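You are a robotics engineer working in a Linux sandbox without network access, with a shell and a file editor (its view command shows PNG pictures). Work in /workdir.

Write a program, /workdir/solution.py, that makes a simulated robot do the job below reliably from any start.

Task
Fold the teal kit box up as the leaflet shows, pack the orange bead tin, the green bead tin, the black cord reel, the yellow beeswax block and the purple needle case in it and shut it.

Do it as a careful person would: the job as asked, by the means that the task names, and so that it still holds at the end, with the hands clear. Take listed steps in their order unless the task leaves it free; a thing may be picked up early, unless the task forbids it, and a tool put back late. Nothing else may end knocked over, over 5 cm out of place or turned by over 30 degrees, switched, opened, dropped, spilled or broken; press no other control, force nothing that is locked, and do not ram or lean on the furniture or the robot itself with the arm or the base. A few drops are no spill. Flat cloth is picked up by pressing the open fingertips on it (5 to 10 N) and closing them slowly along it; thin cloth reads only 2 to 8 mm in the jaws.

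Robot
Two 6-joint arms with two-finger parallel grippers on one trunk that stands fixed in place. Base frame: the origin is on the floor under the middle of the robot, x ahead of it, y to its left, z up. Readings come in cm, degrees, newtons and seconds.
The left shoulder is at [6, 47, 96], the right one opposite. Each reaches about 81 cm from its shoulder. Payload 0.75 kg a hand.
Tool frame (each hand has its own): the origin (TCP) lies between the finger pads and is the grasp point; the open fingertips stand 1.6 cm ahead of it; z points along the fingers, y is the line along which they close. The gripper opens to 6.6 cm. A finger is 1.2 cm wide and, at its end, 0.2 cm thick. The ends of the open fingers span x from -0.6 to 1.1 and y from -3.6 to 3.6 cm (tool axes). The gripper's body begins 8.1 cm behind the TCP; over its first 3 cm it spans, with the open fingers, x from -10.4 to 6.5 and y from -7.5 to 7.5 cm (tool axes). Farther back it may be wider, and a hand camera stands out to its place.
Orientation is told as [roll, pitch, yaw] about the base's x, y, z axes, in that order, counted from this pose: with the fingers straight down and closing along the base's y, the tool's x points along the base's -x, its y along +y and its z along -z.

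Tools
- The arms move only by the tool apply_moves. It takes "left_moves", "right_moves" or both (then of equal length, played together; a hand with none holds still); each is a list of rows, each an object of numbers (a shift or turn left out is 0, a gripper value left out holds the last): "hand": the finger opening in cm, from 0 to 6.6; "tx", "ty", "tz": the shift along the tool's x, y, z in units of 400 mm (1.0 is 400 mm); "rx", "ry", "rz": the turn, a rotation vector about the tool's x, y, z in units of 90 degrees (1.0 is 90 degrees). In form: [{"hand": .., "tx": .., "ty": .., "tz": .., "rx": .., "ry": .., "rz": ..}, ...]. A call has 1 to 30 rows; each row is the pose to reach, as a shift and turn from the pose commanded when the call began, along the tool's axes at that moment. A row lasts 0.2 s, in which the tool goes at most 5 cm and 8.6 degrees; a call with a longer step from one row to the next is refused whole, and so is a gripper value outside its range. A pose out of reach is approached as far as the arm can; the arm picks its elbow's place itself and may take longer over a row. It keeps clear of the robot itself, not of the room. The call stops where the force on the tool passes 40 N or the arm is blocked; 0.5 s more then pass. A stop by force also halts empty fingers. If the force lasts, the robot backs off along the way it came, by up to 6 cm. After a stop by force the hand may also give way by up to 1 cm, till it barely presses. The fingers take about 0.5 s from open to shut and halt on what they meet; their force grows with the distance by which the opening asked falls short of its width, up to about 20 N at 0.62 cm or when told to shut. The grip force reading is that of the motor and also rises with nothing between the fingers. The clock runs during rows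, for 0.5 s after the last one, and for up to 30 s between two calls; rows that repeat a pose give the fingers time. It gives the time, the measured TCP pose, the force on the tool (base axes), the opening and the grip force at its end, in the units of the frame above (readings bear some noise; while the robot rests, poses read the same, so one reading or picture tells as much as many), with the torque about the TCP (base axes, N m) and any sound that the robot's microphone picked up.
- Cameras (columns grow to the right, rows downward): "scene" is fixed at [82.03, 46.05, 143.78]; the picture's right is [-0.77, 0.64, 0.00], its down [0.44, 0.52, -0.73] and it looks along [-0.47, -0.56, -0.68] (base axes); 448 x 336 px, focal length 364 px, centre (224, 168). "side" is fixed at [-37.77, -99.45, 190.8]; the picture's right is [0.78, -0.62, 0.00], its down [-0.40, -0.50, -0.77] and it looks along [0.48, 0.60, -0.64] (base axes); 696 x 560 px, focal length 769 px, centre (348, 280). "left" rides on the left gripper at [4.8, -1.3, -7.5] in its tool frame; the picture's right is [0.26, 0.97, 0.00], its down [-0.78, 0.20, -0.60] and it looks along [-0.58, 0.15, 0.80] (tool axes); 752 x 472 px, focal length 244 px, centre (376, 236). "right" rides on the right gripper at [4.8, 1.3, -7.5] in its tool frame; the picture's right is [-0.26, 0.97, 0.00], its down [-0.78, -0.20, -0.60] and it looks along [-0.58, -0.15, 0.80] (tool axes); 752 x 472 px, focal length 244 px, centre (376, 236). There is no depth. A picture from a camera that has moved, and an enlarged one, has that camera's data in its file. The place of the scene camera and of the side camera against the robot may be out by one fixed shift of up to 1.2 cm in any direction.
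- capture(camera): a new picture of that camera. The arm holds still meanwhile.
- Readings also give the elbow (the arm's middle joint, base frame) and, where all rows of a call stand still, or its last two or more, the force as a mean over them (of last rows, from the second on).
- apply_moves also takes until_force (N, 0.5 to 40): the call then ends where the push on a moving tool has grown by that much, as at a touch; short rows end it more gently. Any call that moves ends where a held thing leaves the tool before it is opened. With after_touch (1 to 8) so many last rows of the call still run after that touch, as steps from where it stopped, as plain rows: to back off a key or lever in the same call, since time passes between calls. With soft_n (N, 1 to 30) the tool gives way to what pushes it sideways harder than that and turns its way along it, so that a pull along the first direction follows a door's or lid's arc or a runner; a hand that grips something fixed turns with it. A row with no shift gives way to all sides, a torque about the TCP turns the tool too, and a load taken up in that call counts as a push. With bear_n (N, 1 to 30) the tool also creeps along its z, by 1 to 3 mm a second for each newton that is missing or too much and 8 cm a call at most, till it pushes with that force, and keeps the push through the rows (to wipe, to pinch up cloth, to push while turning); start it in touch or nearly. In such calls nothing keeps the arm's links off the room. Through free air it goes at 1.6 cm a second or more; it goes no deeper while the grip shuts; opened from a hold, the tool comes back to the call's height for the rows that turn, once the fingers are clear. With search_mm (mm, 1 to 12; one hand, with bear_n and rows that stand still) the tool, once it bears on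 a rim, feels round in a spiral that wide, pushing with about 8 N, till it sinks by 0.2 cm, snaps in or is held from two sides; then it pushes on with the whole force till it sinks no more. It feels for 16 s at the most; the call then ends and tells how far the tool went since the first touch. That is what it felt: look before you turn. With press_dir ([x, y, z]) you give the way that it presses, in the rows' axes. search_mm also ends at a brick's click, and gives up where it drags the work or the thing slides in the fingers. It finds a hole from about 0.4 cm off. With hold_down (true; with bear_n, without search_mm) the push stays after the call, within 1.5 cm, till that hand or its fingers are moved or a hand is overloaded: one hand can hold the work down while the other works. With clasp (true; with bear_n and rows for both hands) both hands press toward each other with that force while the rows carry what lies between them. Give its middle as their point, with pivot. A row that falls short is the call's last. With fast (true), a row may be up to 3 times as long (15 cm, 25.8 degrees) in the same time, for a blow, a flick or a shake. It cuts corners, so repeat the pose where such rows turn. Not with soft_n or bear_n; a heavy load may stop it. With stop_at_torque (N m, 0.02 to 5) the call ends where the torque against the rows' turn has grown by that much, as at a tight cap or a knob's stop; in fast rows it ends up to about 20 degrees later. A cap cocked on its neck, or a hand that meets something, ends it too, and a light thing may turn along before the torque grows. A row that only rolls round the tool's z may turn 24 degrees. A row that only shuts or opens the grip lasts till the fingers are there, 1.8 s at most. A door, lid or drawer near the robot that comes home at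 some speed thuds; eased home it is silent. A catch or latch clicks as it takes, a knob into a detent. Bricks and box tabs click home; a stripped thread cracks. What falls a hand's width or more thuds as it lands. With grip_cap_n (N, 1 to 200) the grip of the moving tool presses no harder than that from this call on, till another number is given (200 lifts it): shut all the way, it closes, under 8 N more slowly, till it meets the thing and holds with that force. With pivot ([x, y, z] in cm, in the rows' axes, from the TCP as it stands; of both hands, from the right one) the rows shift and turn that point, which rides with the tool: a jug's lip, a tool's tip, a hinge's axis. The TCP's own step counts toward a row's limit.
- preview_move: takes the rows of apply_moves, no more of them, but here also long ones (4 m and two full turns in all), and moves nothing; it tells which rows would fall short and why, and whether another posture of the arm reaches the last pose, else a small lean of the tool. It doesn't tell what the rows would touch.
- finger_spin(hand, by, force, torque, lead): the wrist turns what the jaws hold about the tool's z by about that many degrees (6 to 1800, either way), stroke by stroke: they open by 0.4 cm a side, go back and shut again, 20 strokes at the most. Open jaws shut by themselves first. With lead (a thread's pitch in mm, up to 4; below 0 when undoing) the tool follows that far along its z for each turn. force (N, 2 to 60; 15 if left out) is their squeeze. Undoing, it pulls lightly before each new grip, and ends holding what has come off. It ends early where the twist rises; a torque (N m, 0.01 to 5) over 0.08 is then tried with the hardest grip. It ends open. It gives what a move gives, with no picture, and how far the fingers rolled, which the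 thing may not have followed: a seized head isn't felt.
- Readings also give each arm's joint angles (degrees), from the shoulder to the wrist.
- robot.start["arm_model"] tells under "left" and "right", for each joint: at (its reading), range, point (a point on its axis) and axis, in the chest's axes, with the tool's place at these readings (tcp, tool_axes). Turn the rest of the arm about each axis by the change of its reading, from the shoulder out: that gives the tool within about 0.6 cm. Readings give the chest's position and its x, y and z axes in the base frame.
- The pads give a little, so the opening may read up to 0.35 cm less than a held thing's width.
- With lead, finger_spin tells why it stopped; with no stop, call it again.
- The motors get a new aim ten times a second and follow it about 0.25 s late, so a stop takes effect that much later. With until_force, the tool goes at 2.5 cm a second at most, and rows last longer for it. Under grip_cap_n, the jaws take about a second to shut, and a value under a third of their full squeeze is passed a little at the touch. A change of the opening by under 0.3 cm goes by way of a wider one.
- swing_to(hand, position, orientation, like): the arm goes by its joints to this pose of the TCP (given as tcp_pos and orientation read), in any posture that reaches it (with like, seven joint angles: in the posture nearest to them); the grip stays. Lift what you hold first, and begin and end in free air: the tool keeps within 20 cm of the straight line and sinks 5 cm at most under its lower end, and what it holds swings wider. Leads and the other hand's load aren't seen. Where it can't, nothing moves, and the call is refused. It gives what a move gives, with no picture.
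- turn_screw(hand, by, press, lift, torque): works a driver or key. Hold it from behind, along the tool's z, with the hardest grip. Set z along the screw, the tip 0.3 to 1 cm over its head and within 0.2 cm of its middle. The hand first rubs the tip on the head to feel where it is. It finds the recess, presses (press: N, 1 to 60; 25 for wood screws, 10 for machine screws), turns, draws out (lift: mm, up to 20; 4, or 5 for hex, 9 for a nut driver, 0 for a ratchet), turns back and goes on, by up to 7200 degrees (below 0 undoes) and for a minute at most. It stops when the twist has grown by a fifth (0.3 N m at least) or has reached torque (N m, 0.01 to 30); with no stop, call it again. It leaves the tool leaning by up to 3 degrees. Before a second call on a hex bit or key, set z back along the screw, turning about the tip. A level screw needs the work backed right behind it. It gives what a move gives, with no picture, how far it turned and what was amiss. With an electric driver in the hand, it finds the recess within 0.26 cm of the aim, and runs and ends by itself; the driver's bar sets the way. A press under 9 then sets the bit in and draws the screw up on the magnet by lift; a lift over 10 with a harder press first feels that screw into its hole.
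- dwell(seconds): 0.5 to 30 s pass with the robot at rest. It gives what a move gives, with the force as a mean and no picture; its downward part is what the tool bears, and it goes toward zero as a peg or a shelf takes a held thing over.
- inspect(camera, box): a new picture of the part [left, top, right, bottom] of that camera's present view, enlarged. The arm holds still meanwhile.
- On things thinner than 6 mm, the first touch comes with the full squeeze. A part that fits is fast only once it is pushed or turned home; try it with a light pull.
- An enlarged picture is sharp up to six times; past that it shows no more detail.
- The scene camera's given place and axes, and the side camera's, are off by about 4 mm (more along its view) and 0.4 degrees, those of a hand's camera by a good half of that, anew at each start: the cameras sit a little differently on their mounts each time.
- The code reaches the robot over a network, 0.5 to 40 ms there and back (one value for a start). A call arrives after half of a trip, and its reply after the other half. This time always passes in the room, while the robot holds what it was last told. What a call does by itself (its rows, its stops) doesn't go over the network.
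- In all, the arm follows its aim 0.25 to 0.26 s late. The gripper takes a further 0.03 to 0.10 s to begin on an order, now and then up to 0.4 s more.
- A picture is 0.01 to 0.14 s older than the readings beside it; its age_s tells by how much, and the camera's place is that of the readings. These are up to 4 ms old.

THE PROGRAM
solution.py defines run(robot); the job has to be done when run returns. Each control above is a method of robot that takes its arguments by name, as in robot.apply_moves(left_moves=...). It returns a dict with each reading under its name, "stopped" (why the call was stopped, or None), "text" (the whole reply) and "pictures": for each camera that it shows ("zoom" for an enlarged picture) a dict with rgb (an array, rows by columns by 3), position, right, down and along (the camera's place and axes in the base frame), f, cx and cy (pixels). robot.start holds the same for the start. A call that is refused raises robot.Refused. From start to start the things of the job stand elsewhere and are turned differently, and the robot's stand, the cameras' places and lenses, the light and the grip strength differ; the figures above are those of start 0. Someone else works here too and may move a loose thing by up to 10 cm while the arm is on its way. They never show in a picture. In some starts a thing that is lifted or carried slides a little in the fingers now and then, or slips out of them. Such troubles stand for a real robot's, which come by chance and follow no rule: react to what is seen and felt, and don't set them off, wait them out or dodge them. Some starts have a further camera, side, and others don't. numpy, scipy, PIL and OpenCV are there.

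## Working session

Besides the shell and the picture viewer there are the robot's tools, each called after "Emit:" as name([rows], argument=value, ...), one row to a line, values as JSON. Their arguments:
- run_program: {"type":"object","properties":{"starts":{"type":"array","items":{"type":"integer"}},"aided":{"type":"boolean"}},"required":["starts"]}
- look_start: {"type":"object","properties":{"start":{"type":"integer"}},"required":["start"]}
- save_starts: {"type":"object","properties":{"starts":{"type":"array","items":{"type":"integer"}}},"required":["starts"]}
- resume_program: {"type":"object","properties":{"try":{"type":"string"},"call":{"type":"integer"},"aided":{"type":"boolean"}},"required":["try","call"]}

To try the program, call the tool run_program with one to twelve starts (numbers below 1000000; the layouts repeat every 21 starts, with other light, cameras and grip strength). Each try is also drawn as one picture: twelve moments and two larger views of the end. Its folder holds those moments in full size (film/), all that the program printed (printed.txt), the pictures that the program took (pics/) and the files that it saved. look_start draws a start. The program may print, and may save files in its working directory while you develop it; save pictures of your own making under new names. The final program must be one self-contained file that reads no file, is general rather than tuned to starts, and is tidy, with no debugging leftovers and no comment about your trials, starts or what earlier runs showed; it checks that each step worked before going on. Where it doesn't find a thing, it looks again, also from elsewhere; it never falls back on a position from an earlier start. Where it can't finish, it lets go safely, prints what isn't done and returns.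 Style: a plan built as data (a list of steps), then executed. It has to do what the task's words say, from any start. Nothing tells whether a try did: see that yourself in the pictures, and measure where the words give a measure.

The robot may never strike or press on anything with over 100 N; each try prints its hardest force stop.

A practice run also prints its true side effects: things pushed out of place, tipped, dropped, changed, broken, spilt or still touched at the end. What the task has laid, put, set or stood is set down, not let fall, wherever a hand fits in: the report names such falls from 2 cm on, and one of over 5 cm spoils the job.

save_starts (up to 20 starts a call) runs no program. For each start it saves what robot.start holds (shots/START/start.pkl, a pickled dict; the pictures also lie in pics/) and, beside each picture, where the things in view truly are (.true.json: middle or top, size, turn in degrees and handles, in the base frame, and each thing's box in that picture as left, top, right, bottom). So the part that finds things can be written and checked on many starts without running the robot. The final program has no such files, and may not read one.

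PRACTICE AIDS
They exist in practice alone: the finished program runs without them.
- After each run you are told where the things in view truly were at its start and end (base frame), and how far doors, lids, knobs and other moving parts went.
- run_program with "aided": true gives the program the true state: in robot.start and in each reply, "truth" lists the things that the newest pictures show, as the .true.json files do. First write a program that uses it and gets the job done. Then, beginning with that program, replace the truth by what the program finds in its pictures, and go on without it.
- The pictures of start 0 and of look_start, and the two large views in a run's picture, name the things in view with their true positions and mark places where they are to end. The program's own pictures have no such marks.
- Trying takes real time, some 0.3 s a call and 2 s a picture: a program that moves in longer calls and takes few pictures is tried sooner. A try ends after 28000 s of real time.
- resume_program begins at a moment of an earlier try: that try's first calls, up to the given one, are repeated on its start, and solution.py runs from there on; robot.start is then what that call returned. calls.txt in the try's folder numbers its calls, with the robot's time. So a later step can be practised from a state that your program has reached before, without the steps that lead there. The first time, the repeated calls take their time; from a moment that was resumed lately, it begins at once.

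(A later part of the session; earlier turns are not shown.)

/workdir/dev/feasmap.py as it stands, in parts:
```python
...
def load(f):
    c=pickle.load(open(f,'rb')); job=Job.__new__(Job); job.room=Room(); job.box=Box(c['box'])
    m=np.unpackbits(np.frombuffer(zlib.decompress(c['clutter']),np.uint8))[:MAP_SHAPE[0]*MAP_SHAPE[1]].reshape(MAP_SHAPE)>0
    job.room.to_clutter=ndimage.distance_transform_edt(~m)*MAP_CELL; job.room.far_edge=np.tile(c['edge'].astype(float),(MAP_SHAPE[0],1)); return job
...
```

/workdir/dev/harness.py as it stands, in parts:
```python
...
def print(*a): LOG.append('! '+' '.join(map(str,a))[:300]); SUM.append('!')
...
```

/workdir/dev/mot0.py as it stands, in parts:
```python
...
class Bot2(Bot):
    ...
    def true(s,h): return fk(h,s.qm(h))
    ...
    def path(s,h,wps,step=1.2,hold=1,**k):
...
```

```bash
cd /workdir && for s in 9 0 1 3; do echo == $s; awk '/^# front wall/{p=1} p' runs/083_start$s/log.txt | grep -v " end \| look " | cut -c1-140 | head -48; done
```

```text
== 9
# front wall call 302 t=623
  STOP stopped in row 6 (right hand): the force on the tool passed its limit at 40 N (the readings are from after the stop); the commande
! front wall: stopped in row 6 (right hand): the force on the tool passed its limit at 40 N (the readings are from after the stop); the comm
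= est FW-1 WT37 IW32 LS79 LF79 LB86 RS78 RF79 RB86 @37.4,13.4,141
= tru WT22 IW45 LS79 LF77 LB86 RS77 RF77 RB87 @37.5,13.6,141 t0
# front wall call 315 t=641
  323 grip [[5.77,2.66],[5.94,2.59]] w0.18 g33 F2 | FW1 WT23 IW45 @37.6,13.8,141 t0
  324 lifted [[3.78,4.5],[3.96,4.55]] w0.18 g33 F-5 | FW22 WT31 IW53 @37.6,13.8,141 t0
  325 lifted [[1.58,6.68],[1.75,6.73]] w0.18 g33 F-1 | FW60 WT22 IW26 @37.6,13.8,141 t0
= est FW27 WT35 IW32 LS77 LF79 LB86 RS76 RF79 RB87 @37.4,13.5,141
= tru FW28 WT22 IW45 LS77 LF78 LB86 RS76 RF78 RB87 @37.5,13.7,141 t0
# front wall call 334 t=672
  STOP stopped in row 6 (right hand): the force on the tool passed its limit at 40 N (the readings are from after the stop); the commande
! front wall: stopped in row 6 (right hand): the force on the tool passed its limit at 40 N (the readings are from after the stop); the comm
= est FW27 WT34 IW33 LS77 LF79 LB86 RS76 RF79 RB86 @37.6,13.6,141
= tru FW27 WT22 IW45 LS77 LF78 LB86 RS76 RF78 RB87 @37.7,13.8,142 t0
# front wall call 348 t=692
  354 under [[-0.92,6.58],[3.14,1.37]] w6.60 g0 F-5 | FW27 WT22 IW45 @37.8,14.0,142 t0
  355 upright [[-3.84,7.49],[0.22,2.28]] w6.60 g0 F-9 | FW87 WT21 IW45 @37.8,14.0,142 t0
= est FW52 WT33 IW32 LS76 LF79 LB86 RS76 RF80 RB86 @37.7,13.6,141
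= tru FW52 WT20 IW44 LS76 LF78 LB86 RS76 RF78 RB86 @37.7,13.8,142 t0
# inner wall call 361 t=731
  361 route [34.0,18.0,-180.0] 1.51 6.27 1 w6.60 g0 F1 | FW52 WT20 IW44 @37.7,13.8,142 t0
  STOP stopped in row 6 (right hand): the force on the tool passed its limit at 40 N (the readings are from after the stop); the commande
! inner wall: stopped in row 6 (right hand): the force on the tool passed its limit at 40 N (the readings are from after the stop); the comm
= est FW47 WT46 IW23 LS81 LF81 LB87 RS76 RF78 RB88 @34.6,18.0,-180
= tru FW51 WT20 IW44 LS81 LF80 LB86 RS76 RF78 RB86 @34.7,18.1,-179 t0
# inner wall call 379 t=762
  389 under [[-1.61,7.54],[2.46,2.34]] w6.60 g0 F3 | FW51 WT20 IW44 @34.8,18.2,-179 t0
  390 upright [[-4.16,8.66],[-0.08,3.48]] w6.60 g0 F-4 | FW82 WT20 IW44 @34.8,18.2,-179 t8
  391 roll 56.85 [[-3.61,7.02],[-0.34,3.59]] w4.74 g2 F-2 | FW92 WT21 IW53 @34.8,18.2,-179 t7
  392 roll 75 [[-4.04,5.21],[0.01,2.74]] w4.74 g1 F-3 | FW91 WT22 IW66 @34.8,18.3,-179 t0
  393 roll 90 [[-4.02,4.51],[0.07,3.11]] w4.32 g2 F8 | FW91 WT20 IW78 @34.8,18.3,-179 t0
  394 roll 105 [[-4.23,3.85],[0.07,3.41]] w4.32 g3 F13 | FW91 WT20 IW86 @34.8,18.3,-179 t0
  STOP stopped in row 1 (right hand): the force on the tool passed its limit at 40 N (the readings are from after the stop); the commande
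! inner wall: stopped in row 1 (right hand): the force on the tool passed its limit at 40 N (the readings are from after the stop); the comm
= est FW46 WT52 IW18 LS80 LF80 LB87 RS79 RF80 RB87 @34.7,18.1,-180
= tru FW53 WT16 IW48 LS80 LF80 LB86 RS80 RF80 RB86 @34.8,18.3,-179 t0
# inner wall call 400 t=794
  410 under [[-1.61,7.6],[2.46,2.4]] w6.60 g0 F3 | FW53 WT16 IW48 @34.9,18.3,-179 t0
  411 upright [[-4.12,8.66],[-0.04,3.47]] w6.60 g0 F-4 | FW77 WT16 IW47 @34.9,18.3,-179 t8
  412 roll 58.27 [[-2.99,6.48],[0.48,3.07]] w4.86 g8 F-0 | FW58 WT25 IW82 @34.9,18.3,-180 t7
  413 roll 75 [[-3.94,5.14],[0.25,2.62]] w4.89 g9 F-0 | FW74 WT25 IW81 @34.9,18.3,-180 t5
  414 roll 90 [[-4.11,4.09],[0.22,2.65]] w4.56 g18 F0 | FW82 WT22 IW86 @34.9,18.3,-180 t3
  STOP stopped in row 4 (left hand): the held thing left the tool; the commanded pose is now the measured one
  416 roll 105 [[-4.83,3.46],[-0.77,3.07]] w4.08 g1 F-2 | FW70 WT16 IW48 @34.9,16.7,-179 t4
  417 roll 120 [[-4.99,3.33],[-0.93,2.92]] w4.08 g0 F3 | FW68 WT16 IW48 @35.0,16.4,-180 t4
  418 roll 135 [[-4.91,3.11],[-1.63,2.71]] w3.30 g0 F2 | FW66 WT16 IW48 @35.3,15.5,179 t3
== 0
# front wall call 292 t=578
  301 grip [[5.4,2.8],[5.59,2.72]] w0.21 g20 F3 | FW1 WT57 IW9 @35.8,9.1,179 t0
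  302 lifted [[2.69,5.59],[2.89,5.64]] w0.21 g20 F-3 | FW38 WT57 IW9 @35.8,9.1,180 t0
  STOP stopped in row 9 (right hand): the force on the tool passed its limit at 43 N (the readings are from after the stop); the commande
! front wall: stopped in row 9 (right hand): the force on the tool passed its limit at 43 N (the readings are from after the stop); the comm
= est FW26 WT55 IW13 LS79 LF77 LB89 RS73 RF74 RB86 @36.3,9.1,-181
= tru FW29 WT57 IW9 LS80 LF78 LB87 RS74 RF75 RB85 @35.9,9.3,178 t0
# front wall call 308 t=604
  STOP stopped in row 6 (right hand): the force on the tool passed its limit at 40 N (the readings are from after the stop); the commande
! front wall: stopped in row 6 (right hand): the force on the tool passed its limit at 40 N (the readings are from after the stop); the comm
= est FW40 WT46 IW3 LS79 LF79 LB88 RS75 RF76 RB85 @36.5,9.5,-182
= tru FW28 WT57 IW9 LS80 LF78 LB87 RS73 RF75 RB85 @36.0,9.5,178 t0
# inner wall call 320 t=621
  330 under [[0.03,6.75],[4.18,1.61]] w6.61 g2 F9 | FW21 WT56 IW9 @36.0,9.5,178 t0
  331 upright [[-4.13,9.74],[-0.14,4.51]] w6.58 g0 F7 | FW95 WT49 IW9 @36.1,9.5,178 t0
  332 roll 45 [[-3.54,8.53],[-0.79,4.45]] w4.93 g1 F6 | FW104 WT49 IW9 @36.1,9.5,178 t0
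  333 roll 75 [[-4.68,6.71],[-0.96,4.3]] w4.44 g0 F14 | FW106 WT49 IW9 @36.1,9.5,178 t0
  334 roll 90 [[-5.22,5.81],[-1.06,4.26]] w4.44 g0 F17 | FW108 WT49 IW9 @36.1,9.5,178 t0
  335 roll 105 [[-5.16,4.72],[-1.13,4.21]] w4.06 g0 F15 | FW109 WT58 IW9 @36.1,9.5,178 t0
  336 roll 120 [[-5.33,4.58],[-1.23,4.11]] w4.13 g1 F24 | FW111 WT57 IW9 @36.1,9.5,178 t0
  337 roll 135 [[-5.32,4.13],[-2.1,3.7]] w3.25 g1 F23 | FW124 WT57 IW9 @36.1,9.5,178 t0
  338 roll 150 [[-4.9,3.93],[-2.41,3.53]] w2.52 g0 F18 | FW129 WT48 IW8 @36.1,9.5,178 t0
  340 squeeze [[-2.44,3.72],[-2.44,3.72]] w0.00 g14 F11 | FW126 WT54 IW7 @36.1,9.5,178 t0
  341 square [[-2.7,3.49],[-2.7,3.49]] w0.00 g14 F30 | FW130 WT64 IW6 @36.1,9.5,178 t0
  STOP stopped in row 4 (right hand): the force on the tool passed its limit at 44 N (the readings are from after the stop); the commande
! inner wall: stopped in row 4 (right hand): the force on the tool passed its limit at 44 N (the readings are from after the stop); the comm
= est FW74 WT-12 IW100 LS61 LF76 LB88 RS63 RF73 RB84 @36.8,9.7,-181
= tru FW73 WT57 IW9 LS62 LF92 LB87 RS63 RF92 RB85 @36.5,9.6,178 t0
# inner wall call 348 t=661
  355 under [[-2.85,8.38],[1.22,3.18]] w6.61 g0 F4 | FW75 WT56 IW9 @36.5,9.7,178 t0
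  356 upright [[-4.38,8.99],[-0.3,3.79]] w6.61 g0 F-3 | FW100 WT45 IW8 @36.5,9.7,178 t3
  357 roll 76.53 [[-4.27,5.29],[-0.39,3.0]] w4.51 g1 F3 | FW105 WT52 IW10 @36.5,9.7,178 t0
  358 roll 75 [[-4.47,5.5],[-0.5,3.09]] w4.65 g4 F4 | FW106 WT53 IW10 @36.5,9.7,178 t1
  359 roll 90 [[-4.8,4.56],[-0.54,3.09]] w4.51 g0 F4 | FW108 WT62 IW9 @36.5,9.7,178 t0
  360 roll 105 [[-4.64,3.52],[-0.6,3.12]] w4.06 g1 F4 | FW109 WT75 IW10 @36.5,9.7,178 t0
  361 roll 120 [[-4.68,3.14],[-0.56,2.78]] w4.13 g2 F9 | FW110 WT78 IW11 @36.5,9.7,178 t0
  362 roll 135 [[-4.46,2.93],[-1.02,2.58]] w3.46 g5 F14 | FW120 WT74 IW12 @36.5,9.7,178 t0
  363 roll 150 [[-4.04,2.81],[-1.27,2.45]] w2.80 g8 F16 | FW125 WT75 IW11 @36.5,9.7,178 t0
  365 squeeze [[-2.78,3.28],[-1.74,3.14]] w1.05 g18 F7 | FW125 WT88 IW7 @36.5,9.7,178 t0
  366 square [[-2.92,3.13],[-1.94,3.09]] w0.98 g17 F28 | FW128 WT87 IW3 @36.5,9.7,178 t0
  STOP stopped in row 3 (right hand): the force on the tool passed its limit at 45 N (the readings are from after the stop); the commande
! inner wall: stopped in row 3 (right hand): the force on the tool passed its limit at 45 N (the readings are from after the stop); the comm
= est FW80 IW93 BW-2 LID4 FL-3 LS9 LF105 LB88 LW4 RS22 RF104 RB90 @37.2,9.7,179
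= tru FW80 WT74 IW9 LS8 LF105 LB87 RS8 RF105 RB85 @36.9,9.8,179 t0
# inner wall call 377 t=702
  387 under [[-3.16,8.42],[0.94,3.23]] w6.61 g0 F3 | FW82 WT70 IW9 @36.9,9.8,179 t0
  388 upright [[-4.53,9.12],[-0.47,3.9]] w6.61 g0 F-3 | FW104 WT60 IW9 @36.9,9.8,179 t3
  389 roll 80.22 [[-4.82,5.06],[-0.87,3.03]] w4.44 g1 F1 | FW116 WT57 IW9 @36.9,9.8,179 t0
== 1
# front wall call 295 t=565
  295 route [40.0,12.0,140.0] 2.47 18.64 1 w6.58 g0 F-4 | FW0 WT20 IW49 @38.0,14.2,131 t0
  312 grip [[5.59,2.72],[5.77,2.65]] w0.19 g29 F2 | FW-0 WT20 IW49 @40.3,12.1,140 t0
  313 lifted [[3.78,4.28],[3.96,4.33]] w0.19 g29 F-7 | FW16 WT30 IW60 @40.3,12.2,140 t1
  314 lifted [[1.64,6.65],[1.83,6.71]] w0.20 g29 F-2 | FW56 WT21 IW32 @40.2,12.2,140 t0
= est FW24 WT35 IW35 LS83 LF78 LB84 RS79 RF76 RB87 @39.5,12.1,140
= tru FW26 WT20 IW49 LS83 LF77 LB84 RS79 RF74 RB87 @40.1,12.0,140 t0
# front wall call 323 t=610
  333 under [[-0.89,6.56],[3.16,1.38]] w6.58 g0 F-5 | FW26 WT20 IW49 @40.2,12.2,140 t0
  334 upright [[-3.84,7.28],[0.22,2.08]] w6.60 g1 F-9 | FW87 WT20 IW49 @40.2,12.2,140 t0
= est FW50 WT35 IW35 LS81 LF80 LB84 RS76 RF78 RB86 @39.5,12.2,140
= tru FW52 WT19 IW49 LS80 LF79 LB84 RS76 RF76 RB87 @40.1,12.0,140 t0
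# inner wall call 340 t=653
  340 route [42.0,12.0,140.0] 0.85 1.00 1 w6.56 g0 F1 | FW52 WT19 IW49 @40.1,12.0,140 t0
  STOP stopped (right hand): the force on the tool passed its limit at 43 N (the readings are from after the stop); the commanded pose is
! inner wall: stopped (right hand): the force on the tool passed its limit at 43 N (the readings are from after the stop); the commanded pos
= est FW54 WT-1 IW66 LS80 LF80 LB84 RS85 RF84 RB87 @41.5,12.5,140
= tru FW50 WT19 IW49 LS80 LF79 LB84 RS84 RF82 RB87 @42.2,12.3,140 t0
# inner wall call 360 t=685
  STOP stopped in row 6 (right hand): the force on the tool passed its limit at 40 N (the readings are from after the stop); the commande
! inner wall: stopped in row 6 (right hand): the force on the tool passed its limit at 40 N (the readings are from after the stop); the comm
= est FW53 WT-1 IW66 LS80 LF80 LB84 RS85 RF84 RB87 @41.7,12.7,140
= tru FW50 WT19 IW49 LS80 LF79 LB84 RS84 RF82 RB87 @42.3,12.4,140 t0
# inner wall call 372 t=703
  382 under [[-1.87,8.06],[2.2,2.86]] w6.60 g0 F-4 | FW50 WT19 IW49 @42.3,12.6,140 t0
  383 upright [[-4.07,7.84],[-0.05,2.61]] w6.60 g0 F-5 | FW86 WT19 IW49 @42.3,12.6,140 t3
  384 roll 52.96 [[-3.32,6.45],[-0.2,2.73]] w4.85 g1 F-1 | FW91 WT22 IW55 @42.3,12.6,140 t4
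  385 roll 75 [[-4.37,4.54],[-0.03,1.84]] w5.11 g2 F-1 | FW91 WT25 IW74 @42.3,12.6,140 t0
  STOP stopped in row 4 (left hand): the held thing left the tool; the commanded pose is now the measured one
  387 roll 90 [[-5.29,3.81],[-1.22,2.32]] w4.33 g2 F-3 | FW91 WT30 IW80 @41.7,11.5,139 t0
  388 roll 105 [[-5.83,2.96],[-1.56,2.47]] w4.30 g0 F-2 | FW82 WT24 IW75 @41.2,11.0,139 t0
  389 roll 120 [[-5.35,2.62],[-1.64,2.27]] w3.72 g1 F2 | FW72 WT20 IW49 @40.8,10.4,138 t0
  390 roll 135 [[-5.09,2.06],[-1.87,1.71]] w3.24 g0 F3 | FW68 WT20 IW49 @40.6,10.1,138 t0
  391 roll 150 [[-4.41,1.77],[-1.89,1.43]] w2.54 g0 F1 | FW62 WT17 IW48 @40.4,9.8,138 t0
  STOP stopped in row 3 (left hand): the held thing left the tool; the commanded pose is now the measured one
  394 squeeze [[-0.93,2.12],[-0.5,2.07]] w0.43 g7 F-3 | FW74 WT6 IW19 @42.0,11.2,140 t0
  395 square [[-0.71,2.08],[-0.28,2.08]] w0.43 g8 F6 | FW80 WT7 IW18 @42.2,11.6,140 t0
= est FW55 WT-8 IW55 LS80 LF80 LB84 RS80 RF80 RB87 @41.2,11.5,141
= tru FW52 WT15 IW35 LS80 LF80 LB83 RS79 RF79 RB86 @41.9,11.5,141 t0
# inner wall call 401 t=745
  411 under [[-1.9,7.98],[2.18,2.8]] w6.60 g0 F-4 | FW53 WT15 IW36 @42.1,11.6,140 t0
  412 upright [[-3.76,7.9],[0.29,2.69]] w6.60 g0 F-4 | FW67 WT15 IW36 @42.0,11.6,140 t8
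  STOP stopped in row 2 (right hand): the force on the tool passed its limit at 42 N (the readings are from after the stop); the commande
! inner wall: stopped in row 2 (right hand): the force on the tool passed its limit at 42 N (the readings are from after the stop); the comm
= est FW54 WT14 IW51 LS79 LF80 LB84 RS76 RF78 RB86 @41.6,11.9,140
= tru FW52 WT20 IW47 LS79 LF79 LB83 RS76 RF76 RB86 @42.1,11.7,140 t0
TROUBLE the inner wall doesn't stay as it should
== 3
# front wall call 288 t=513
  STOP stopped in row 6 (right hand): the force on the tool passed its limit at 40 N (the readings are from after the stop); the commande
! front wall: stopped in row 6 (right hand): the force on the tool passed its limit at 40 N (the readings are from after the stop); the comm
= est FW-4 WT41 IW25 LS76 LF74 LB86 RS79 RF74 RB90 @34.5,16.4,-182
= tru WT15 IW50 LS76 LF73 LB85 RS79 RF74 RB88 @34.0,16.3,178 t0
# front wall call 299 t=529
  STOP stopped in row 6 (right hand): the force on the tool passed its limit at 40 N (the readings are from after the stop); the commande
! front wall: stopped in row 6 (right hand): the force on the tool passed its limit at 40 N (the readings are from after the stop); the comm
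= est FW-4 WT40 IW27 LS76 LF74 LB86 RS79 RF74 RB90 @34.4,16.5,-182
= tru WT14 IW50 LS76 LF73 LB85 RS79 RF74 RB88 @34.0,16.5,178 t0
# front wall call 313 t=549
  322 grip [[5.87,2.13],[6.07,2.03]] w0.22 g21 F3 | FW0 WT14 IW50 @34.1,16.7,178 t0
  323 lifted [[3.01,5.4],[3.22,5.46]] w0.22 g20 F-0 | FW41 WT17 IW47 @34.1,16.7,178 t0
  STOP stopped in row 9 (right hand): the force on the tool passed its limit at 45 N (the readings are from after the stop); the commande
! front wall: stopped in row 9 (right hand): the force on the tool passed its limit at 45 N (the readings are from after the stop); the comm
= est FW24 WT42 IW30 LS74 LF72 LB86 RS76 RF74 RB90 @34.3,16.8,-182
= tru FW31 WT15 IW50 LS74 LF74 LB85 RS77 RF74 RB88 @34.1,16.8,178 t0
# front wall call 329 t=576
  329 route [34.0,16.0,-180.0] 1.74 0.00 1 w6.60 g0 F-2 | FW31 WT15 IW50 @34.1,16.8,178 t0
  STOP stopped in row 6 (right hand): the force on the tool passed its limit at 40 N (the readings are from after the stop); the commande
! front wall: stopped in row 6 (right hand): the force on the tool passed its limit at 40 N (the readings are from after the stop); the comm
= est FW21 WT38 IW27 LS81 LF74 LB86 RS77 RF75 RB88 @34.7,16.9,-181
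= tru FW23 WT15 IW50 LS81 LF74 LB85 RS76 RF74 RB88 @34.2,16.7,179 t0
# front wall call 346 t=602
  355 under [[-0.7,6.02],[3.37,0.83]] w6.60 g0 F3 | FW23 WT15 IW50 @34.3,16.9,179 t0
  356 upright [[-4.06,8.44],[0.03,3.26]] w6.60 g0 F-7 | FW91 WT14 IW50 @34.3,16.9,179 t0
= est FW49 WT42 IW25 LS75 LF78 LB85 RS76 RF79 RB89 @34.8,17.0,-182
= tru FW53 WT14 IW50 LS75 LF76 LB85 RS75 RF76 RB88 @34.3,16.7,178 t0
# inner wall call 362 t=642
  362 route [34.0,16.0,-180.0] 1.75 1.00 1 w6.60 g0 F-2 | FW53 WT14 IW50 @34.3,16.7,178 t0
  STOP stopped in row 6 (right hand): the force on the tool passed its limit at 40 N (the readings are from after the stop); the commande
! inner wall: stopped in row 6 (right hand): the force on the tool passed its limit at 40 N (the readings are from after the stop); the comm
= est FW47 WT45 IW23 LS82 LF82 LB86 RS76 RF77 RB89 @35.1,16.0,-180
= tru FW52 WT14 IW50 LS82 LF81 LB85 RS75 RF76 RB88 @34.6,15.9,-180 t0
# inner wall call 379 t=669
  389 under [[-1.49,7.56],[2.58,2.37]] w6.60 g0 F3 | FW52 WT14 IW50 @34.6,16.0,-180 t0
  390 upright [[-4.29,8.72],[-0.21,3.54]] w6.60 g0 F-3 | FW91 WT14 IW50 @34.6,16.0,-180 t3
  391 roll 55.80 [[-3.59,6.86],[-0.25,3.3]] w4.88 g2 F-4 | FW93 WT14 IW50 @34.6,16.1,-180 t2
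  392 roll 75 [[-4.2,5.5],[-0.11,2.99]] w4.80 g0 F2 | FW93 WT16 IW64 @34.6,16.1,-180 t0
  393 roll 90 [[-4.13,4.82],[-0.09,3.43]] w4.27 g0 F16 | FW92 WT15 IW75 @34.6,16.1,-180 t0
  394 roll 105 [[-4.16,4.51],[-0.11,4.11]] w4.07 g0 F26 | FW92 WT19 IW76 @34.6,16.1,-180 t0
  STOP stopped in row 2 (left hand): the force on the tool passed its limit at 42 N (the readings are from after the stop); the commanded
! inner wall: stopped in row 2 (left hand): the force on the tool passed its limit at 42 N (the readings are from after the stop); the comma
= est FW46 WT52 IW21 LS79 LF80 LB86 RS79 RF80 RB89 @34.9,16.2,-180
= tru FW53 WT15 IW50 LS80 LF80 LB85 RS79 RF80 RB88 @34.6,16.1,-180 t0
# inner wall call 400 t=701
  410 under [[-1.64,7.57],[2.42,2.37]] w6.60 g0 F4 | FW53 WT15 IW50 @34.7,16.2,-180 t0
  411 upright [[-4.28,8.76],[-0.2,3.57]] w6.60 g0 F-4 | FW89 WT15 IW50 @34.7,16.2,-180 t5
```

```bash
cd /workdir && grep -l -i "click" runs/*/printed.txt runs/*/log.txt 2>/dev/null | head -20; ls runs | tail -30; head -5 runs/083_start3/calls.txt; sed -n 377,383p runs/083_start3/calls.txt | cut -c1-200
```

```text
075_start9
076_start3
076_start9
077_start0
077_start13
077_start18
077_start4
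077_start7
077_start8
078_start0
078_start9
079_start0
079_start4
079_start9
080_start0
080_start4
080_start9
081_start0
081_start4
081_start9
082_start0
082_start2
082_start4
082_start9
083_start0
083_start1
083_start2
083_start3
083_start4
083_start9
1 1.7 s swing_to
2 2.7 s swing_to
3 2.7 s capture
4 2.7 s capture
5 5.0 s swing_to
377 669.4 s swing_to
378 669.4 s inspect
379 671.3 s swing_to
380 673.5 s swing_to
381 674.8 s apply_moves
382 675.7 s apply_moves
383 676.6 s apply_moves
```

```bash
cd /workdir && grep -r -l -i "click" runs/ --include=*.txt | head -20; grep -l "IW10[0-9]" -r runs --include=*.txt | head -30
```

```text
runs/081_start4/log.txt
runs/081_start4/printed.txt
runs/083_start0/log.txt
runs/083_start0/printed.txt
runs/081_start9/log.txt
runs/040_start9/printed.txt
```

```bash
cd /workdir && cut -c1-220 runs/040_start9/printed.txt | tail -45; ls runs/040_start9; grep -n "IW10" runs/081_start9/log.txt | head -3
```

```text
2 start A [-1.75, 1.95] B [0.05, 1.96] F [-1.0, 9.0] w 1.8 33.3 LS89 RS89 LF90 RF90 LB74 RB71 FW90 WT90 IW70 | [41.8, 24.4, 74.1] y-131.0 t0
3 -5 A [-1.2, 2.07] B [0.03, 1.98] F [-3.0, 0.0] w 1.23 32.8 LS89 RS89 LF90 RF90 LB74 RB71 FW89 WT74 IW96 | [41.8, 24.4, 74.1] y-131.0 t0
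4 -10 A [-0.88, 2.11] B [0.13, 1.95] F [-5.0, 0.0] w 1.02 27.5 LS89 RS89 LF90 RF90 LB74 RB71 FW89 WT71 IW105 | [41.8, 24.4, 74.6] y-131.0 t4
5 -16 A [-0.81, 2.15] B [0.14, 1.9] F [-6.0, -4.0] w 0.99 25.6 LS89 RS89 LF90 RF90 LB74 RB71 FW90 WT71 IW105 | [41.8, 24.4, 75.3] y-130.0 t11
6 -8 A [-0.52, 2.25] B [0.46, 2.13] F [6.0, 2.0] w 0.99 25.4 LS89 RS89 LF90 RF90 LB74 RB71 FW90 WT71 IW105 | [41.7, 24.9, 74.6] y-130.0 t3
7 0 A [-0.75, 2.04] B [0.21, 2.04] F [6.0, 4.0] w 0.96 24.9 LS88 RS88 LF90 RF90 LB74 RB71 FW90 WT71 IW107 | [42.0, 24.9, 74.2] y-131.0 t0
8 8 A [-0.82, 1.96] B [0.13, 2.09] F [7.0, 5.0] w 0.96 24.3 LS88 RS88 LF90 RF90 LB74 RB71 FW91 WT79 IW102 | [42.1, 24.8, 74.2] y-131.0 t0
9 0 A [-0.91, 1.9] B [-0.07, 1.91] F [-2.0, 7.0] w 0.84 22.0 LS89 RS89 LF90 RF90 LB74 RB71 FW90 WT79 IW102 | [42.2, 24.7, 74.1] y-131.0 t0
11 up A [-1.78, 9.1] B [2.18, 9.2] F [0.0, -4.0] w 3.96 0.0 LS89 RS89 LF90 RF90 LB74 RB71 FW89 WT81 IW98 | [42.2, 24.7, 74.2] y-131.0 t0
calls.txt
film
film.png
log.pkl
pics
printed.txt
solution.py
222:  374 look 0 0.37 [2.75] w6.60 g0 F-4 | FW45 WT45 IW10 @31.4,8.2,143 t0
223:  376 look 1 0.70 [0.59] w6.60 g0 F-2 | FW45 WT45 IW10 @31.4,8.2,143 t0
224:  378 look 2 0.76 [0.37] w6.60 g0 F4 | FW45 WT45 IW10 @31.4,8.2,143 t0
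```

```bash
cd /workdir && cat start0/pics/000_scene.json | head -30; python3 - <<'E'
import json
t=json.load(open('shots/0/pics/000_scene.true.json')) if __import__('os').path.exists('shots/0/pics/000_scene.true.json') else None
print(json.dumps(t)[:1500])
E
```

```text
{"position": [82.03, 46.05, 143.78], "right": [-0.7674, 0.6412, 0.0], "down": [0.4379, 0.5241, -0.7304], "along": [-0.4683, -0.5605, -0.683], "f": 364.3, "cx": 224.0, "cy": 168.0, "age_s": 0.127}{"time_s": 0.0, "things": [{"name": "teal kit box", "centre": [37.9, 0.2, 74.1], "size": [17.3, 12.8, 0.3], "yaw": 14.0, "tilt": 0, "foot_top_z": [74.0, 74.3], "box": [204, 169, 283, 233]}, {"name": "orange bead tin", "centre": [43.3, -22.2, 75.0], "size": [3.7, 3.7, 2.0], "yaw": -88.0, "tilt": 0, "foot_top_z": [74.0, 76.0], "box": [170, 153, 184, 167]}, {"name": "teal kit box inside", "top": [37.8, 0.3, 74.3], "size": [14.6, 9.1], "yaw": 14.0}, {"name": "green bead tin", "centre": [33.0, -22.5, 75.0], "size": [3.7, 3.7, 2.0], "yaw": 96.0, "tilt": 0, "foot_top_z": [74.0, 76.0], "box": [199, 139, 212, 151]}, {"name": "black cord reel", "centre": [53.1, -14.1, 75.1], "size": [3.0, 3.0, 2.2], "yaw": 121.0, "tilt": 0, "foot_top_z": [74.0, 76.2], "box": [157, 185, 169, 200]}, {"name": "yellow beeswax block", "centre": [50.8, -20.9, 74.9], "size": [4.0, 2.8, 1.8], "yaw": -136.0, "tilt": 0, "foot_top_z": [74.0, 75.8], "box": [150, 168, 164, 182]}, {"name": "purple needle case", "centre": [59.8, -14.3, 74.8], "size": [5.8, 2.0, 1.7], "yaw": 33.0, "tilt": 0, "foot_top_z": [74.0, 75.7], "box": [131, 195, 149, 216]}, {"name": "teal kit box back wall", "centre": [35.8, 8.5, 74.1], "moves": "turns", "axis": [0.97, 0.25, 0.0], "pivot": [36.3, 6.4, 74.1], "now": -0.0, "shut_open": [90.0, 0.0], "box": [247, 189, 298, 242]}, {"name":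 "teal kit box lid", "centre": [33.8, 16.3, 74.1], "moves": "turns", "axis": [0.97, 0.25, 0.0], "pivot": [35.2, 10.5, 74.1], "now": -0.0, "shut_open": [90.0, 0.0]
```

```bash
cd /workdir && tail -40 runs/040_start9/solution.py | cut -c1-200; for r in 036 037 038 039; do for d in runs/${r}_*; do echo == $d; cut -c1-170 $d/printed.txt | tail -22; done; done
```

```text
    return np.array([0,.14])+np.array([4.3,.65,r])@D+off*np.array([D[2,1],-D[2,0]])
def rollover(b,h,top=140,r=2.7,F=8,drag=1.):
    c,B=frame(b); H=Hinge(b,h,c+B@[0,-6.4,0],B@[0,-1,0]); A0=np.array([now(b,n) for n in('front wall','wall top','inner wall')]); th=A0.sum()
    A1=A0+(top-th)*np.array([.35,.55,.1]); A2=A0+(174-th)*np.array([.42,.5,.08]); f=th-90; Z=np.array([0,0,TIP])
    mid=lambda A,r,g=None,F=0:(H.P(*wallpt(*A,r,0)),H.R(A.sum()-90),Z,-UP*F,g)
    flip(H,lambda:[mid(A0,9),mid(A0,r),mid(A1,r),H.A(0,1.5,0,1)])
    goto(b,h,mid(A0,9)); b.drive(h,[mid(A0,7,3.5),mid(A0,r)],hold=1); b.drive(h,[mid(A0,r,0)],hold=2); H.st('grip')
    b.drive(h,[mid(A1,r,F=2)],hold=1); H.st('turned'); P=wallpt(*A1,r); P2=wallpt(*A2,r)-[drag*.6,0]; f=top-90
    b.drive(h,[H.Bf(*P,f,.6,4,.6),H.Bf(*P,f-4,1.4,5,1.4),H.Bf(*(P*.8+P2*.2),f-12,2.4,5,2.4),H.Bf(*(P*.6+P2*.4),f-22,2.8,6,2.8)]); H.st('opened')
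    b.drive(h,[H.Bf(*P2,3,2.8,F)],hold=1); H.st('level')
    b.drive(h,[H.Bf(*P2,3,w,F,w) for w in(2.1,1.4,.7,0)],hold=1); H.st('shut')
    b.drive(h,[H.A(*P2,5,w,F,w) for w in np.arange(.6,4.9,.6)],hold=1); H.st('swapped')
    for a3,w in((20,4.2),(35,3.5),(50,2.9),(65,2.1),(80,1.3)):
        P=wallpt(90,90,a3,r)-[drag,0]; b.drive(h,[H.A(*P,0,w,F*np.cos(np.radians(a3))+2,w)],hold=1,step=.5); H.st('down%d'%a3)
    b.drive(h,[H.A(*(wallpt(90,90,90,r)-[drag,0]),0,.9,2,0)],hold=3); H.st('squeeze'); print(b.last['text'][-300:])
    b.drive(h,[H.A(*(wallpt(90,90,90,r)-[drag,0]),0,.9,0,4)],hold=1); b.drive(h,[H.A(-1.8,10,0,.9)]); H.st('up')
def rollover(b,h,top=143,r=2.3,F=8,drag=1.5):
    c,B=frame(b); H=Hinge(b,h,c+B@[0,-6.4,0],B@[0,-1,0]); A0=np.array([now(b,n) for n in('front wall','wall top','inner wall')]); th=A0.sum()
    A1=A0+(top-th)*np.array([.3,.6,.1]); A2=np.array([84,86,10]); Z=np.array([0,0,TIP])
    mid=lambda A,r,g=None,F=0:(H.P(*wallpt(*A,r,0)),H.R(A.sum()-90),Z,-UP*F,g)
    flip(H,lambda:[mid(A0,9),mid(A0,r),mid(A1,r),H.A(0,1.5,0,1)])
    goto(b,h,mid(A0,9)); b.drive(h,[mid(A0,7,3.5),mid(A0,r)],hold=1); b.drive(h,[mid(A0,r,0)],hold=2); H.st('grip')
    b.drive(h,[mid(A1,r,F=2)],hold=1); H.st('turned'); P=wallpt(*A1,r); P2=wallpt(*A2,r)-[drag,0]; f=top-90
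    L=lambda t:P+(P2-P)*[t,t*t]
    b.drive(h,[H.Bf(*L(.1),f,.6,3,.6),H.Bf(*L(.2),f-4,1.4,4,1.4),H.Bf(*L(.35),f-12,2.4,4,2.4),H.Bf(*L(.5),f-22,2.8,5,2.8)]); H.st('opened')
    b.drive(h,[H.Bf(*L(.75),10,2.8,6)]); H.st('more')
    b.drive(h,[H.Bf(*P2,-12,2.8,F)],hold=1); H.st('level')
    b.drive(h,[H.Bf(*P2,-12,w,F,w) for w in(2.1,1.4,.7,0)],hold=1); H.st('shut')
    b.drive(h,[H.A(*P2,30,0,F)]); H.st('rolled'); b.drive(h,[H.A(*P2,30,w,F,w) for w in np.arange(.4,5.3,.6)],hold=1); H.st('swapped')
    for a3,w in((20,4.6),(35,3.9),(50,3.1),(65,2.2),(80,1.3)):
        P=wallpt(90,90,a3,r)-[drag,0]; b.drive(h,[H.A(*P,10 if a3==20 else 0,w,F*np.cos(np.radians(a3))+1,w)],hold=1,step=.5); H.st('down%d'%a3)
    b.drive(h,[H.A(*(wallpt(90,90,90,r)-[drag,0]),0,.9,2,0)],hold=3); H.st('squeeze')
    b.drive(h,[H.A(*(wallpt(90,90,90,r)-[drag,0]),0,.9,0,4)],hold=1); b.drive(h,[H.A(-1.8,10,0,.9)]); H.st('up')
def main(b,h):
    c,B=frame(b); H=Hinge(b,h,c+B@[0,-6.4,0],B@[0,-1,0]); p,R=b.true(h); H.s=1 if R[:,1]@H.u<0 else -1
    H.st('start'); A,Bt=tips(H); b.tv=np.array([0,0,TIP]); Z=b.tv
    P=H.P(*((A+Bt)/2)); T=lambda f,dz:(P+UP*dz,H.R(f),Z,None,0)
    for f,dz in((-5,.5),(-10,.7),(-16,.8),(-8,.6),(0,.3),(8,.1),(0,.1)):
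        bear(b,h,[T(f,dz)],0,hold=1); H.st('%d'%f)
    bear(b,h,[(*T(0,.3)[:4],4)],0,hold=2); leave(b,h,wide=4); H.st('up'); b.cap(h); view(b)
== runs/036_start9
flip [(np.float64(2.1), 'mat'), (np.float64(1.5), 'mat')]
7 slid A [-2.55, 0.54] B [3.73, 0.07] F [7.0, 4.0] w 6.3 0.8 LS83 RS79 LF75 RF80 LB75 RB72 FW1 WT70 IW7 | [46.0, 21.4, 74.1] y-131.0 t0
10 tight A [-2.51, 0.31] B [3.55, 0.13] F [4.0, 34.0] w 6.06 3.5 LS83 RS79 LF75 RF80 LB75 RB72 FW1 WT77 IW7 | [46.0, 21.3, 74.1] y-131.0 t0
11 tight A [-2.52, 0.32] B [3.39, 0.14] F [6.0, 31.0] w 5.91 9.7 LS83 RS79 LF75 RF80 LB75 RB72 WT88 IW7 | [46.0, 21.3, 74.1] y-131.0 t0
12 tight A [-2.22, 0.34] B [3.38, 0.22] F [5.0, 31.0] w 5.61 11.8 LS83 RS79 LF75 RF80 LB75 RB72 FW1 WT91 IW7 | [46.0, 21.3, 74.1] y-131.0 t0
front wall 15(w5.55 g9) 29(w5.43 g6) 37(w5.34 g2)
STOPPED stopped in row 1 (left hand): the force on the tool passed its limit a
16 up A [-2.18, 0.46] B [3.02, 3.2] F [-6.0, 3.0] w 5.88 0.1 LS82 RS79 LF75 RF80 LB75 RB72 FW16 WT85 IW8 | [46.0, 21.4, 74.1] y-131.0 t0
flip [(np.float64(3.2), 'mat'), (np.float64(1.7), 'mat')]
21 down a=-2.0 A [-2.16, 0.33] B [4.43, 0.09] F [-5.0, 24.0] w 6.6 0.1 LS82 RS79 LF75 RF80 LB75 RB72 FW15 WT70 IW7 | [46.1, 21.2, 74.1] y-131.0 t0
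20(a-2.09 w6.09/6.12 g0) 30(a-2.06 w5.94/5.81 g5) 40(a-2.09 w5.76/5.50 g7) 50(a-2.06 w5.55/5.50 g0) 59(a-1.87 w5.16/5.19 g0) 62(a-1.75 w4.95/4.88 g3)
27 end A [-1.75, 0.45] B [2.35, 3.23] F [6.0, 25.0] w 4.95 3.0 LS77 RS78 LF81 RF82 LB75 RB72 FW62 WT70 IW7 | [46.0, 21.2, 74.1] y-131.0 t0
29 up A [-1.52, 7.26] B [4.88, 8.74] F [0.0, -4.0] w 6.57 0.1 LS77 RS78 LF75 RF80 LB75 RB72 FW28 WT70 IW7 | [46.2, 21.1, 74.2] y-131.0 t0
flip [(np.float64(1.7), 'joint'), (np.float64(1.7), 'mat')]
34 down a=-2.3 A [-2.13, 0.36] B [4.47, 0.17] F [-6.0, 22.0] w 6.6 1.8 LS77 RS78 LF75 RF80 LB75 RB72 FW28 WT70 IW7 | [46.1, 21.1, 74.1] y-131.0 t0
34(a-1.84 w5.67/5.69 g0) 48(a-1.81 w5.25/5.27 g0) 59(a-1.85 w4.95/4.96 g0) 69(a-1.82 w4.68/4.65 g2) 78(a-1.78 w4.32/4.34 g1) 85(a-1.80 w4.20/4.34 g0) 90(a-1.75 w4.02/4.03
41 end A [-1.75, 0.46] B [1.41, 2.95] F [3.0, 24.0] w 4.02 0.1 LS77 RS79 LF105 RF103 LB75 RB72 FW90 WT59 IW6 | [45.9, 21.3, 74.1] y-131.0 t0
44 up A [-1.22, 7.01] B [5.19, 8.58] F [-1.0, -5.0] w 6.6 0.1 LS78 RS79 LF78 RF80 LB75 RB72 FW52 WT59 IW6 | [46.0, 21.2, 74.1] y-131.0 t0
== runs/037_start9
flip [(np.float64(1.4), 'mat'), (np.float64(2.8), 'joint')]
11 grip A [1.32, 6.29] B [1.48, 6.37] F [-1.0, 2.0] w 0.18 33.0 LS83 RS79 LF81 RF80 LB75 RB72 FW49 WT60 IW6 | [42.1, 23.9, 74.2] y-131.0 t0
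12 turned A [-0.05, 5.68] B [0.07, 5.82] F [9.0, 3.0] w 0.18 32.9 LS82 RS79 LF81 RF80 LB75 RB72 FW52 WT80 IW8 | [42.3, 23.9, 74.2] y-131.0 t0
13 opened A [-3.04, 3.3] B [-0.58, 4.73] F [-8.0, 5.0] w 2.85 2.3 LS88 RS87 LF92 RF97 LB75 RB72 FW61 WT98 IW9 | [42.3, 23.9, 74.2] y-131.0 t0
14 level A [-4.67, 4.31] B [-1.74, 4.58] F [4.0, 21.0] w 2.94 5.1 LS90 RS89 LF95 RF100 LB75 RB72 FW62 WT100 IW10 | [43.1, 23.3, 74.1] y-131.0 t0
15 shut A [-3.61, 4.77] B [-2.47, 4.83] F [-6.0, 16.0] w 1.14 33.1 LS90 RS89 LF90 RF95 LB75 RB72 FW59 WT102 IW9 | [43.4, 23.0, 74.7] y-131.0 t5
16 swapped A [-1.63, 2.98] B [3.12, 3.66] F [-8.0, -4.0] w 4.8 0.1 LS83 RS84 LF79 RF80 LB75 RB72 FW41 WT70 IW7 | [43.6, 22.8, 74.2] y-131.0 t0
17 down20 A [-3.27, 2.32] B [0.92, 2.48] F [-1.0, 2.0] w 4.2 0.2 LS83 RS84 LF78 RF80 LB75 RB72 FW41 WT70 IW7 | [44.0, 22.5, 74.2] y-131.0 t0
18 down35 A [-2.83, 1.65] B [0.68, 1.79] F [2.0, 3.0] w 3.51 0.0 LS83 RS84 LF78 RF80 LB75 RB72 FW42 WT70 IW7 | [44.3, 22.2, 74.2] y-131.0 t0
19 down50 A [-2.69, 1.41] B [0.21, 1.51] F [-1.0, 3.0] w 2.91 0.0 LS83 RS84 LF78 RF80 LB75 RB72 FW42 WT70 IW7 | [44.4, 22.2, 74.2] y-131.0 t0
STOPPED stopped in row 2 (left hand): the held thing left the tool; the commanded pose is now the measured one
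20 down65 A [-2.33, 1.34] B [-0.2, 1.39] F [-1.0, 0.0] w 2.13 0.2 LS81 RS83 LF77 RF80 LB74 RB72 FW42 WT66 IW6 | [44.7, 21.9, 74.2] y-131.0 t0
STOPPED stopped in row 3 (left hand): the held thing left the tool; the commanded pose is now the measured one
21 down80 A [-2.49, 2.05] B [-0.87, 2.06] F [3.0, 1.0] w 1.62 0.3 LS78 RS82 LF79 RF81 LB74 RB72 FW53 WT55 IW4 | [44.8, 21.9, 74.2] y-131.0 t0
22 squeeze A [-2.98, 2.78] B [-2.62, 2.77] F [-7.0, 11.0] w 0.36 32.5 LS77 RS80 LF86 RF86 LB74 RB72 FW77 WT20 IW1 | [44.8, 21.8, 74.2] y-131.0 t0
s: [-60.0, -36.5, 0.0, 118.6, -4.9, 95.3, -34.6]
right_elbow: [-0.5, -35.69, 123.71]
left joints allow a turn about the tool's z of: [250.0, -90.0]
chest position: [-0.02, -0.02, 96.01]
chest axes: [[1.0, 0.0, 0.0001], [0.0, 1.0, 0.0002], [-0.0001, -0.0002, 1.0]]
stops so far: 1, the hardest at 47 N
24 up A [-3.86, 10.68] B [0.19, 10.6] F [-0.0, -4.0] w 4.05 0.1 LS77 RS80 LF77 RF80 LB74 RB72 FW52 WT44 IW5 | [44.8, 21.8, 74.2] y-131.0 t0
== runs/038_start9
5 grip A [-0.14, 2.97] B [0.04, 2.95] F [-1.0, 5.0] w 0.18 33.2 LS83 LF81 RF80 LB74 FW50 WT44 IW5 | [44.6, 21.5, 74.1] y-131.0 t0
7 carried A [-1.15, 9.23] B [1.82, 9.13] F [-0.0, -4.0] w 2.97 0.0 LS83 LF82 RF80 LB74 FW50 WT44 IW5 | [41.0, 25.1, 74.2] y-131.0 t0
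flip [(np.float64(1.0), 'mat'), (np.float64(2.6), 'joint')]
11 grip A [2.48, 6.49] B [2.66, 6.52] F [2.0, 3.0] w 0.18 33.4 LS83 RS80 LF81 RF80 LB74 RB72 FW49 WT46 IW5 | [40.8, 25.2, 74.2] y-131.0 t0
12 turned A [-0.47, 5.76] B [-0.36, 5.9] F [10.0, 3.0] w 0.18 33.0 LS82 RS80 LF82 RF81 LB74 RB72 FW57 WT77 IW9 | [41.2, 25.0, 74.2] y-131.0 t0
13 opened A [-4.45, 3.4] B [-2.1, 4.91] F [-9.0, 2.0] w 2.79 1.4 LS87 RS87 LF96 RF98 LB74 RB72 FW71 WT92 IW11 | [41.2, 24.9, 74.1] y-131.0 t0
14 more A [-5.35, 3.92] B [-2.57, 4.54] F [-3.0, 6.0] w 2.85 3.1 LS90 RS90 LF97 RF99 LB74 RB72 FW74 WT94 IW13 | [41.4, 24.8, 74.1] y-131.0 t0
15 level A [-6.69, 4.81] B [-3.95, 4.29] F [1.0, 15.0] w 2.79 1.0 LS91 RS92 LF89 RF105 LB74 RB72 FW80 WT92 IW18 | [42.0, 24.2, 74.1] y-131.0 t0
16 shut A [-4.63, 4.16] B [-4.63, 4.16] F [-9.0, 6.0] w 0.0 26.2 LS90 RS92 LF89 RF103 LB74 RB71 FW82 WT93 IW16 | [42.1, 24.1, 74.1] y-131.0 t0
17 swapped A [-3.95, 3.46] B [0.77, 4.44] F [-8.0, 2.0] w 4.83 0.0 LS90 RS90 LF89 RF89 LB74 RB71 FW77 WT94 IW13 | [38.5, 27.0, 74.2] y-131.0 t0
18 down20 A [-4.11, 2.71] B [0.3, 2.82] F [-3.0, 4.0] w 4.41 0.0 LS90 RS90 LF89 RF89 LB74 RB71 FW87 WT92 IW43 | [38.5, 27.0, 74.2] y-131.0 t0
19 down35 A [-3.7, 2.13] B [-0.01, 2.24] F [-0.0, 6.0] w 3.69 0.0 LS90 RS90 LF90 RF90 LB74 RB71 FW88 WT97 IW41 | [38.5, 27.0, 74.1] y-131.0 t0
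20 down50 A [-3.47, 1.76] B [-0.51, 1.82] F [-2.0, 3.0] w 2.97 0.0 LS90 RS90 LF90 RF90 LB74 FW88 WT97 IW40 | [38.5, 27.0, 74.1] y-131.0 t0
21 down65 A [-3.04, 1.52] B [-0.88, 1.54] F [-3.0, 3.0] w 2.16 0.0 LS90 RS90 LF89 RF89 LB74 FW87 WT93 IW33 | [38.1, 27.4, 74.1] y-131.0 t0
22 down80 A [-2.41, 1.28] B [-1.15, 1.3] F [-3.0, 1.0] w 1.26 0.1 LS90 RS90 LF89 RF89 LB74 FW85 WT87 IW33 | [38.0, 27.4, 74.1] y-131.0 t0
23 squeeze A [-1.51, 1.18] B [-1.51, 1.18] F [-3.0, 0.0] w 0.0 26.1 LS83 RS83 LF82 RF82 LB74 FW52 WT58 IW21 | [38.0, 27.5, 74.1] y-131.0 t0
25 up A [-3.48, 10.07] B [0.51, 10.05] F [-0.0, -5.0] w 3.99 0.1 LS83 RS83 LF82 RF82 LB74 RB71 FW52 WT58 IW21 | [38.0, 27.5, 74.1] y-131.0 t0
== runs/039_start9
5 grip A [-0.02, 2.91] B [0.15, 2.89] F [1.0, 7.0] w 0.18 32.5 LS83 LF81 RF80 LB74 FW50 WT44 IW5 | [44.7, 21.6, 74.1] y-131.0 t0
7 carried A [-1.15, 9.24] B [1.82, 9.14] F [1.0, -4.0] w 2.97 0.1 LS83 LF82 RF80 LB74 FW50 WT44 IW5 | [41.0, 25.0, 74.2] y-131.0 t0
flip [(np.float64(1.0), 'mat'), (np.float64(2.8), 'joint')]
11 grip A [2.38, 6.16] B [2.56, 6.19] F [-2.0, 2.0] w 0.18 32.6 LS83 RS80 LF81 RF80 LB74 RB72 FW49 WT44 IW5 | [41.0, 25.1, 74.2] y-131.0 t0
12 turned A [-0.13, 5.51] B [-0.02, 5.66] F [10.0, 4.0] w 0.18 33.3 LS82 RS80 LF82 RF81 LB74 RB72 FW57 WT78 IW9 | [41.2, 25.0, 74.1] y-131.0 t0
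13 opened A [-4.05, 3.35] B [-1.67, 4.88] F [-7.0, 4.0] w 2.82 2.2 LS87 RS87 LF96 RF98 LB74 RB72 FW70 WT93 IW10 | [41.3, 24.9, 74.1] y-131.0 t0
14 more A [-5.03, 3.94] B [-2.22, 4.56] F [-2.0, 10.0] w 2.88 2.9 LS90 RS90 LF96 RF99 LB74 RB72 FW72 WT95 IW13 | [41.5, 24.7, 74.1] y-131.0 t0
15 level A [-6.25, 5.03] B [-3.48, 4.5] F [4.0, 22.0] w 2.82 2.1 LS90 RS91 LF98 RF100 LB74 RB72 FW74 WT93 IW16 | [42.4, 24.0, 74.1] y-131.0 t0
16 shut A [-4.52, 4.53] B [-4.52, 4.53] F [-9.0, 11.0] w 0.0 25.9 LS90 RS90 LF94 RF97 LB74 RB71 FW74 WT93 IW16 | [43.2, 23.3, 74.2] y-131.0 t0
17 rolled A [-3.94, 4.61] B [-3.94, 4.61] F [-0.0, 14.0] w 0.0 25.5 LS90 RS90 LF89 RF90 LB74 RB71 FW73 WT93 IW16 | [42.8, 23.6, 74.2] y-131.0 t0
18 swapped A [-4.19, 4.57] B [0.28, 7.16] F [-8.0, 15.0] w 5.16 0.0 LS90 RS90 LF90 RF90 LB74 RB71 FW74 WT89 IW23 | [43.0, 23.4, 74.1] y-131.0 t0
19 down20 A [-4.16, 4.19] B [0.2, 5.0] F [2.0, 24.0] w 4.44 0.1 LS92 RS92 LF95 RF95 LB74 RB71 FW77 WT78 IW41 | [42.8, 23.5, 74.1] y-131.0 t0
20 down35 A [-4.63, 3.7] B [-0.79, 3.64] F [-2.0, 23.0] w 3.84 0.0 LS92 RS92 LF96 RF96 LB74 RB71 FW82 WT73 IW52 | [42.7, 23.6, 74.1] y-131.0 t0
21 down50 A [-4.48, 3.61] B [-1.33, 3.54] F [1.0, 25.0] w 3.15 0.1 LS92 RS92 LF96 RF96 LB74 RB71 FW82 WT71 IW55 | [42.6, 23.7, 74.1] y-131.0 t0
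22 down65 A [-2.87, 2.01] B [-0.83, 2.03] F [-2.0, 5.0] w 2.04 1.5 LS90 RS90 LF90 RF90 LB74 RB71 FW88 WT95 IW62 | [41.8, 24.4, 74.1] y-131.0 t0
23 down80 A [-2.8, 1.95] B [-0.97, 1.97] F [-1.0, 10.0] w 1.83 32.8 LS89 RS89 LF90 RF90 LB74 RB71 FW90 WT92 IW67 | [41.8, 24.4, 74.1] y-131.0 t0
24 squeeze A [-2.76, 1.95] B [-0.96, 1.96] F [-1.0, 9.0] w 1.8 33.6 LS89 RS89 LF90 RF90 LB74 RB71 FW90 WT90 IW70 | [41.8, 24.4, 74.1] y-131.0 t0
26 up A [-3.41, 10.16] B [0.61, 10.12] F [-0.0, -4.0] w 4.02 0.0 LS83 RS84 LF82 RF82 LB74 RB71 FW52 WT58 IW36 | [42.0, 24.2, 74.2] y-131.0 t0
```

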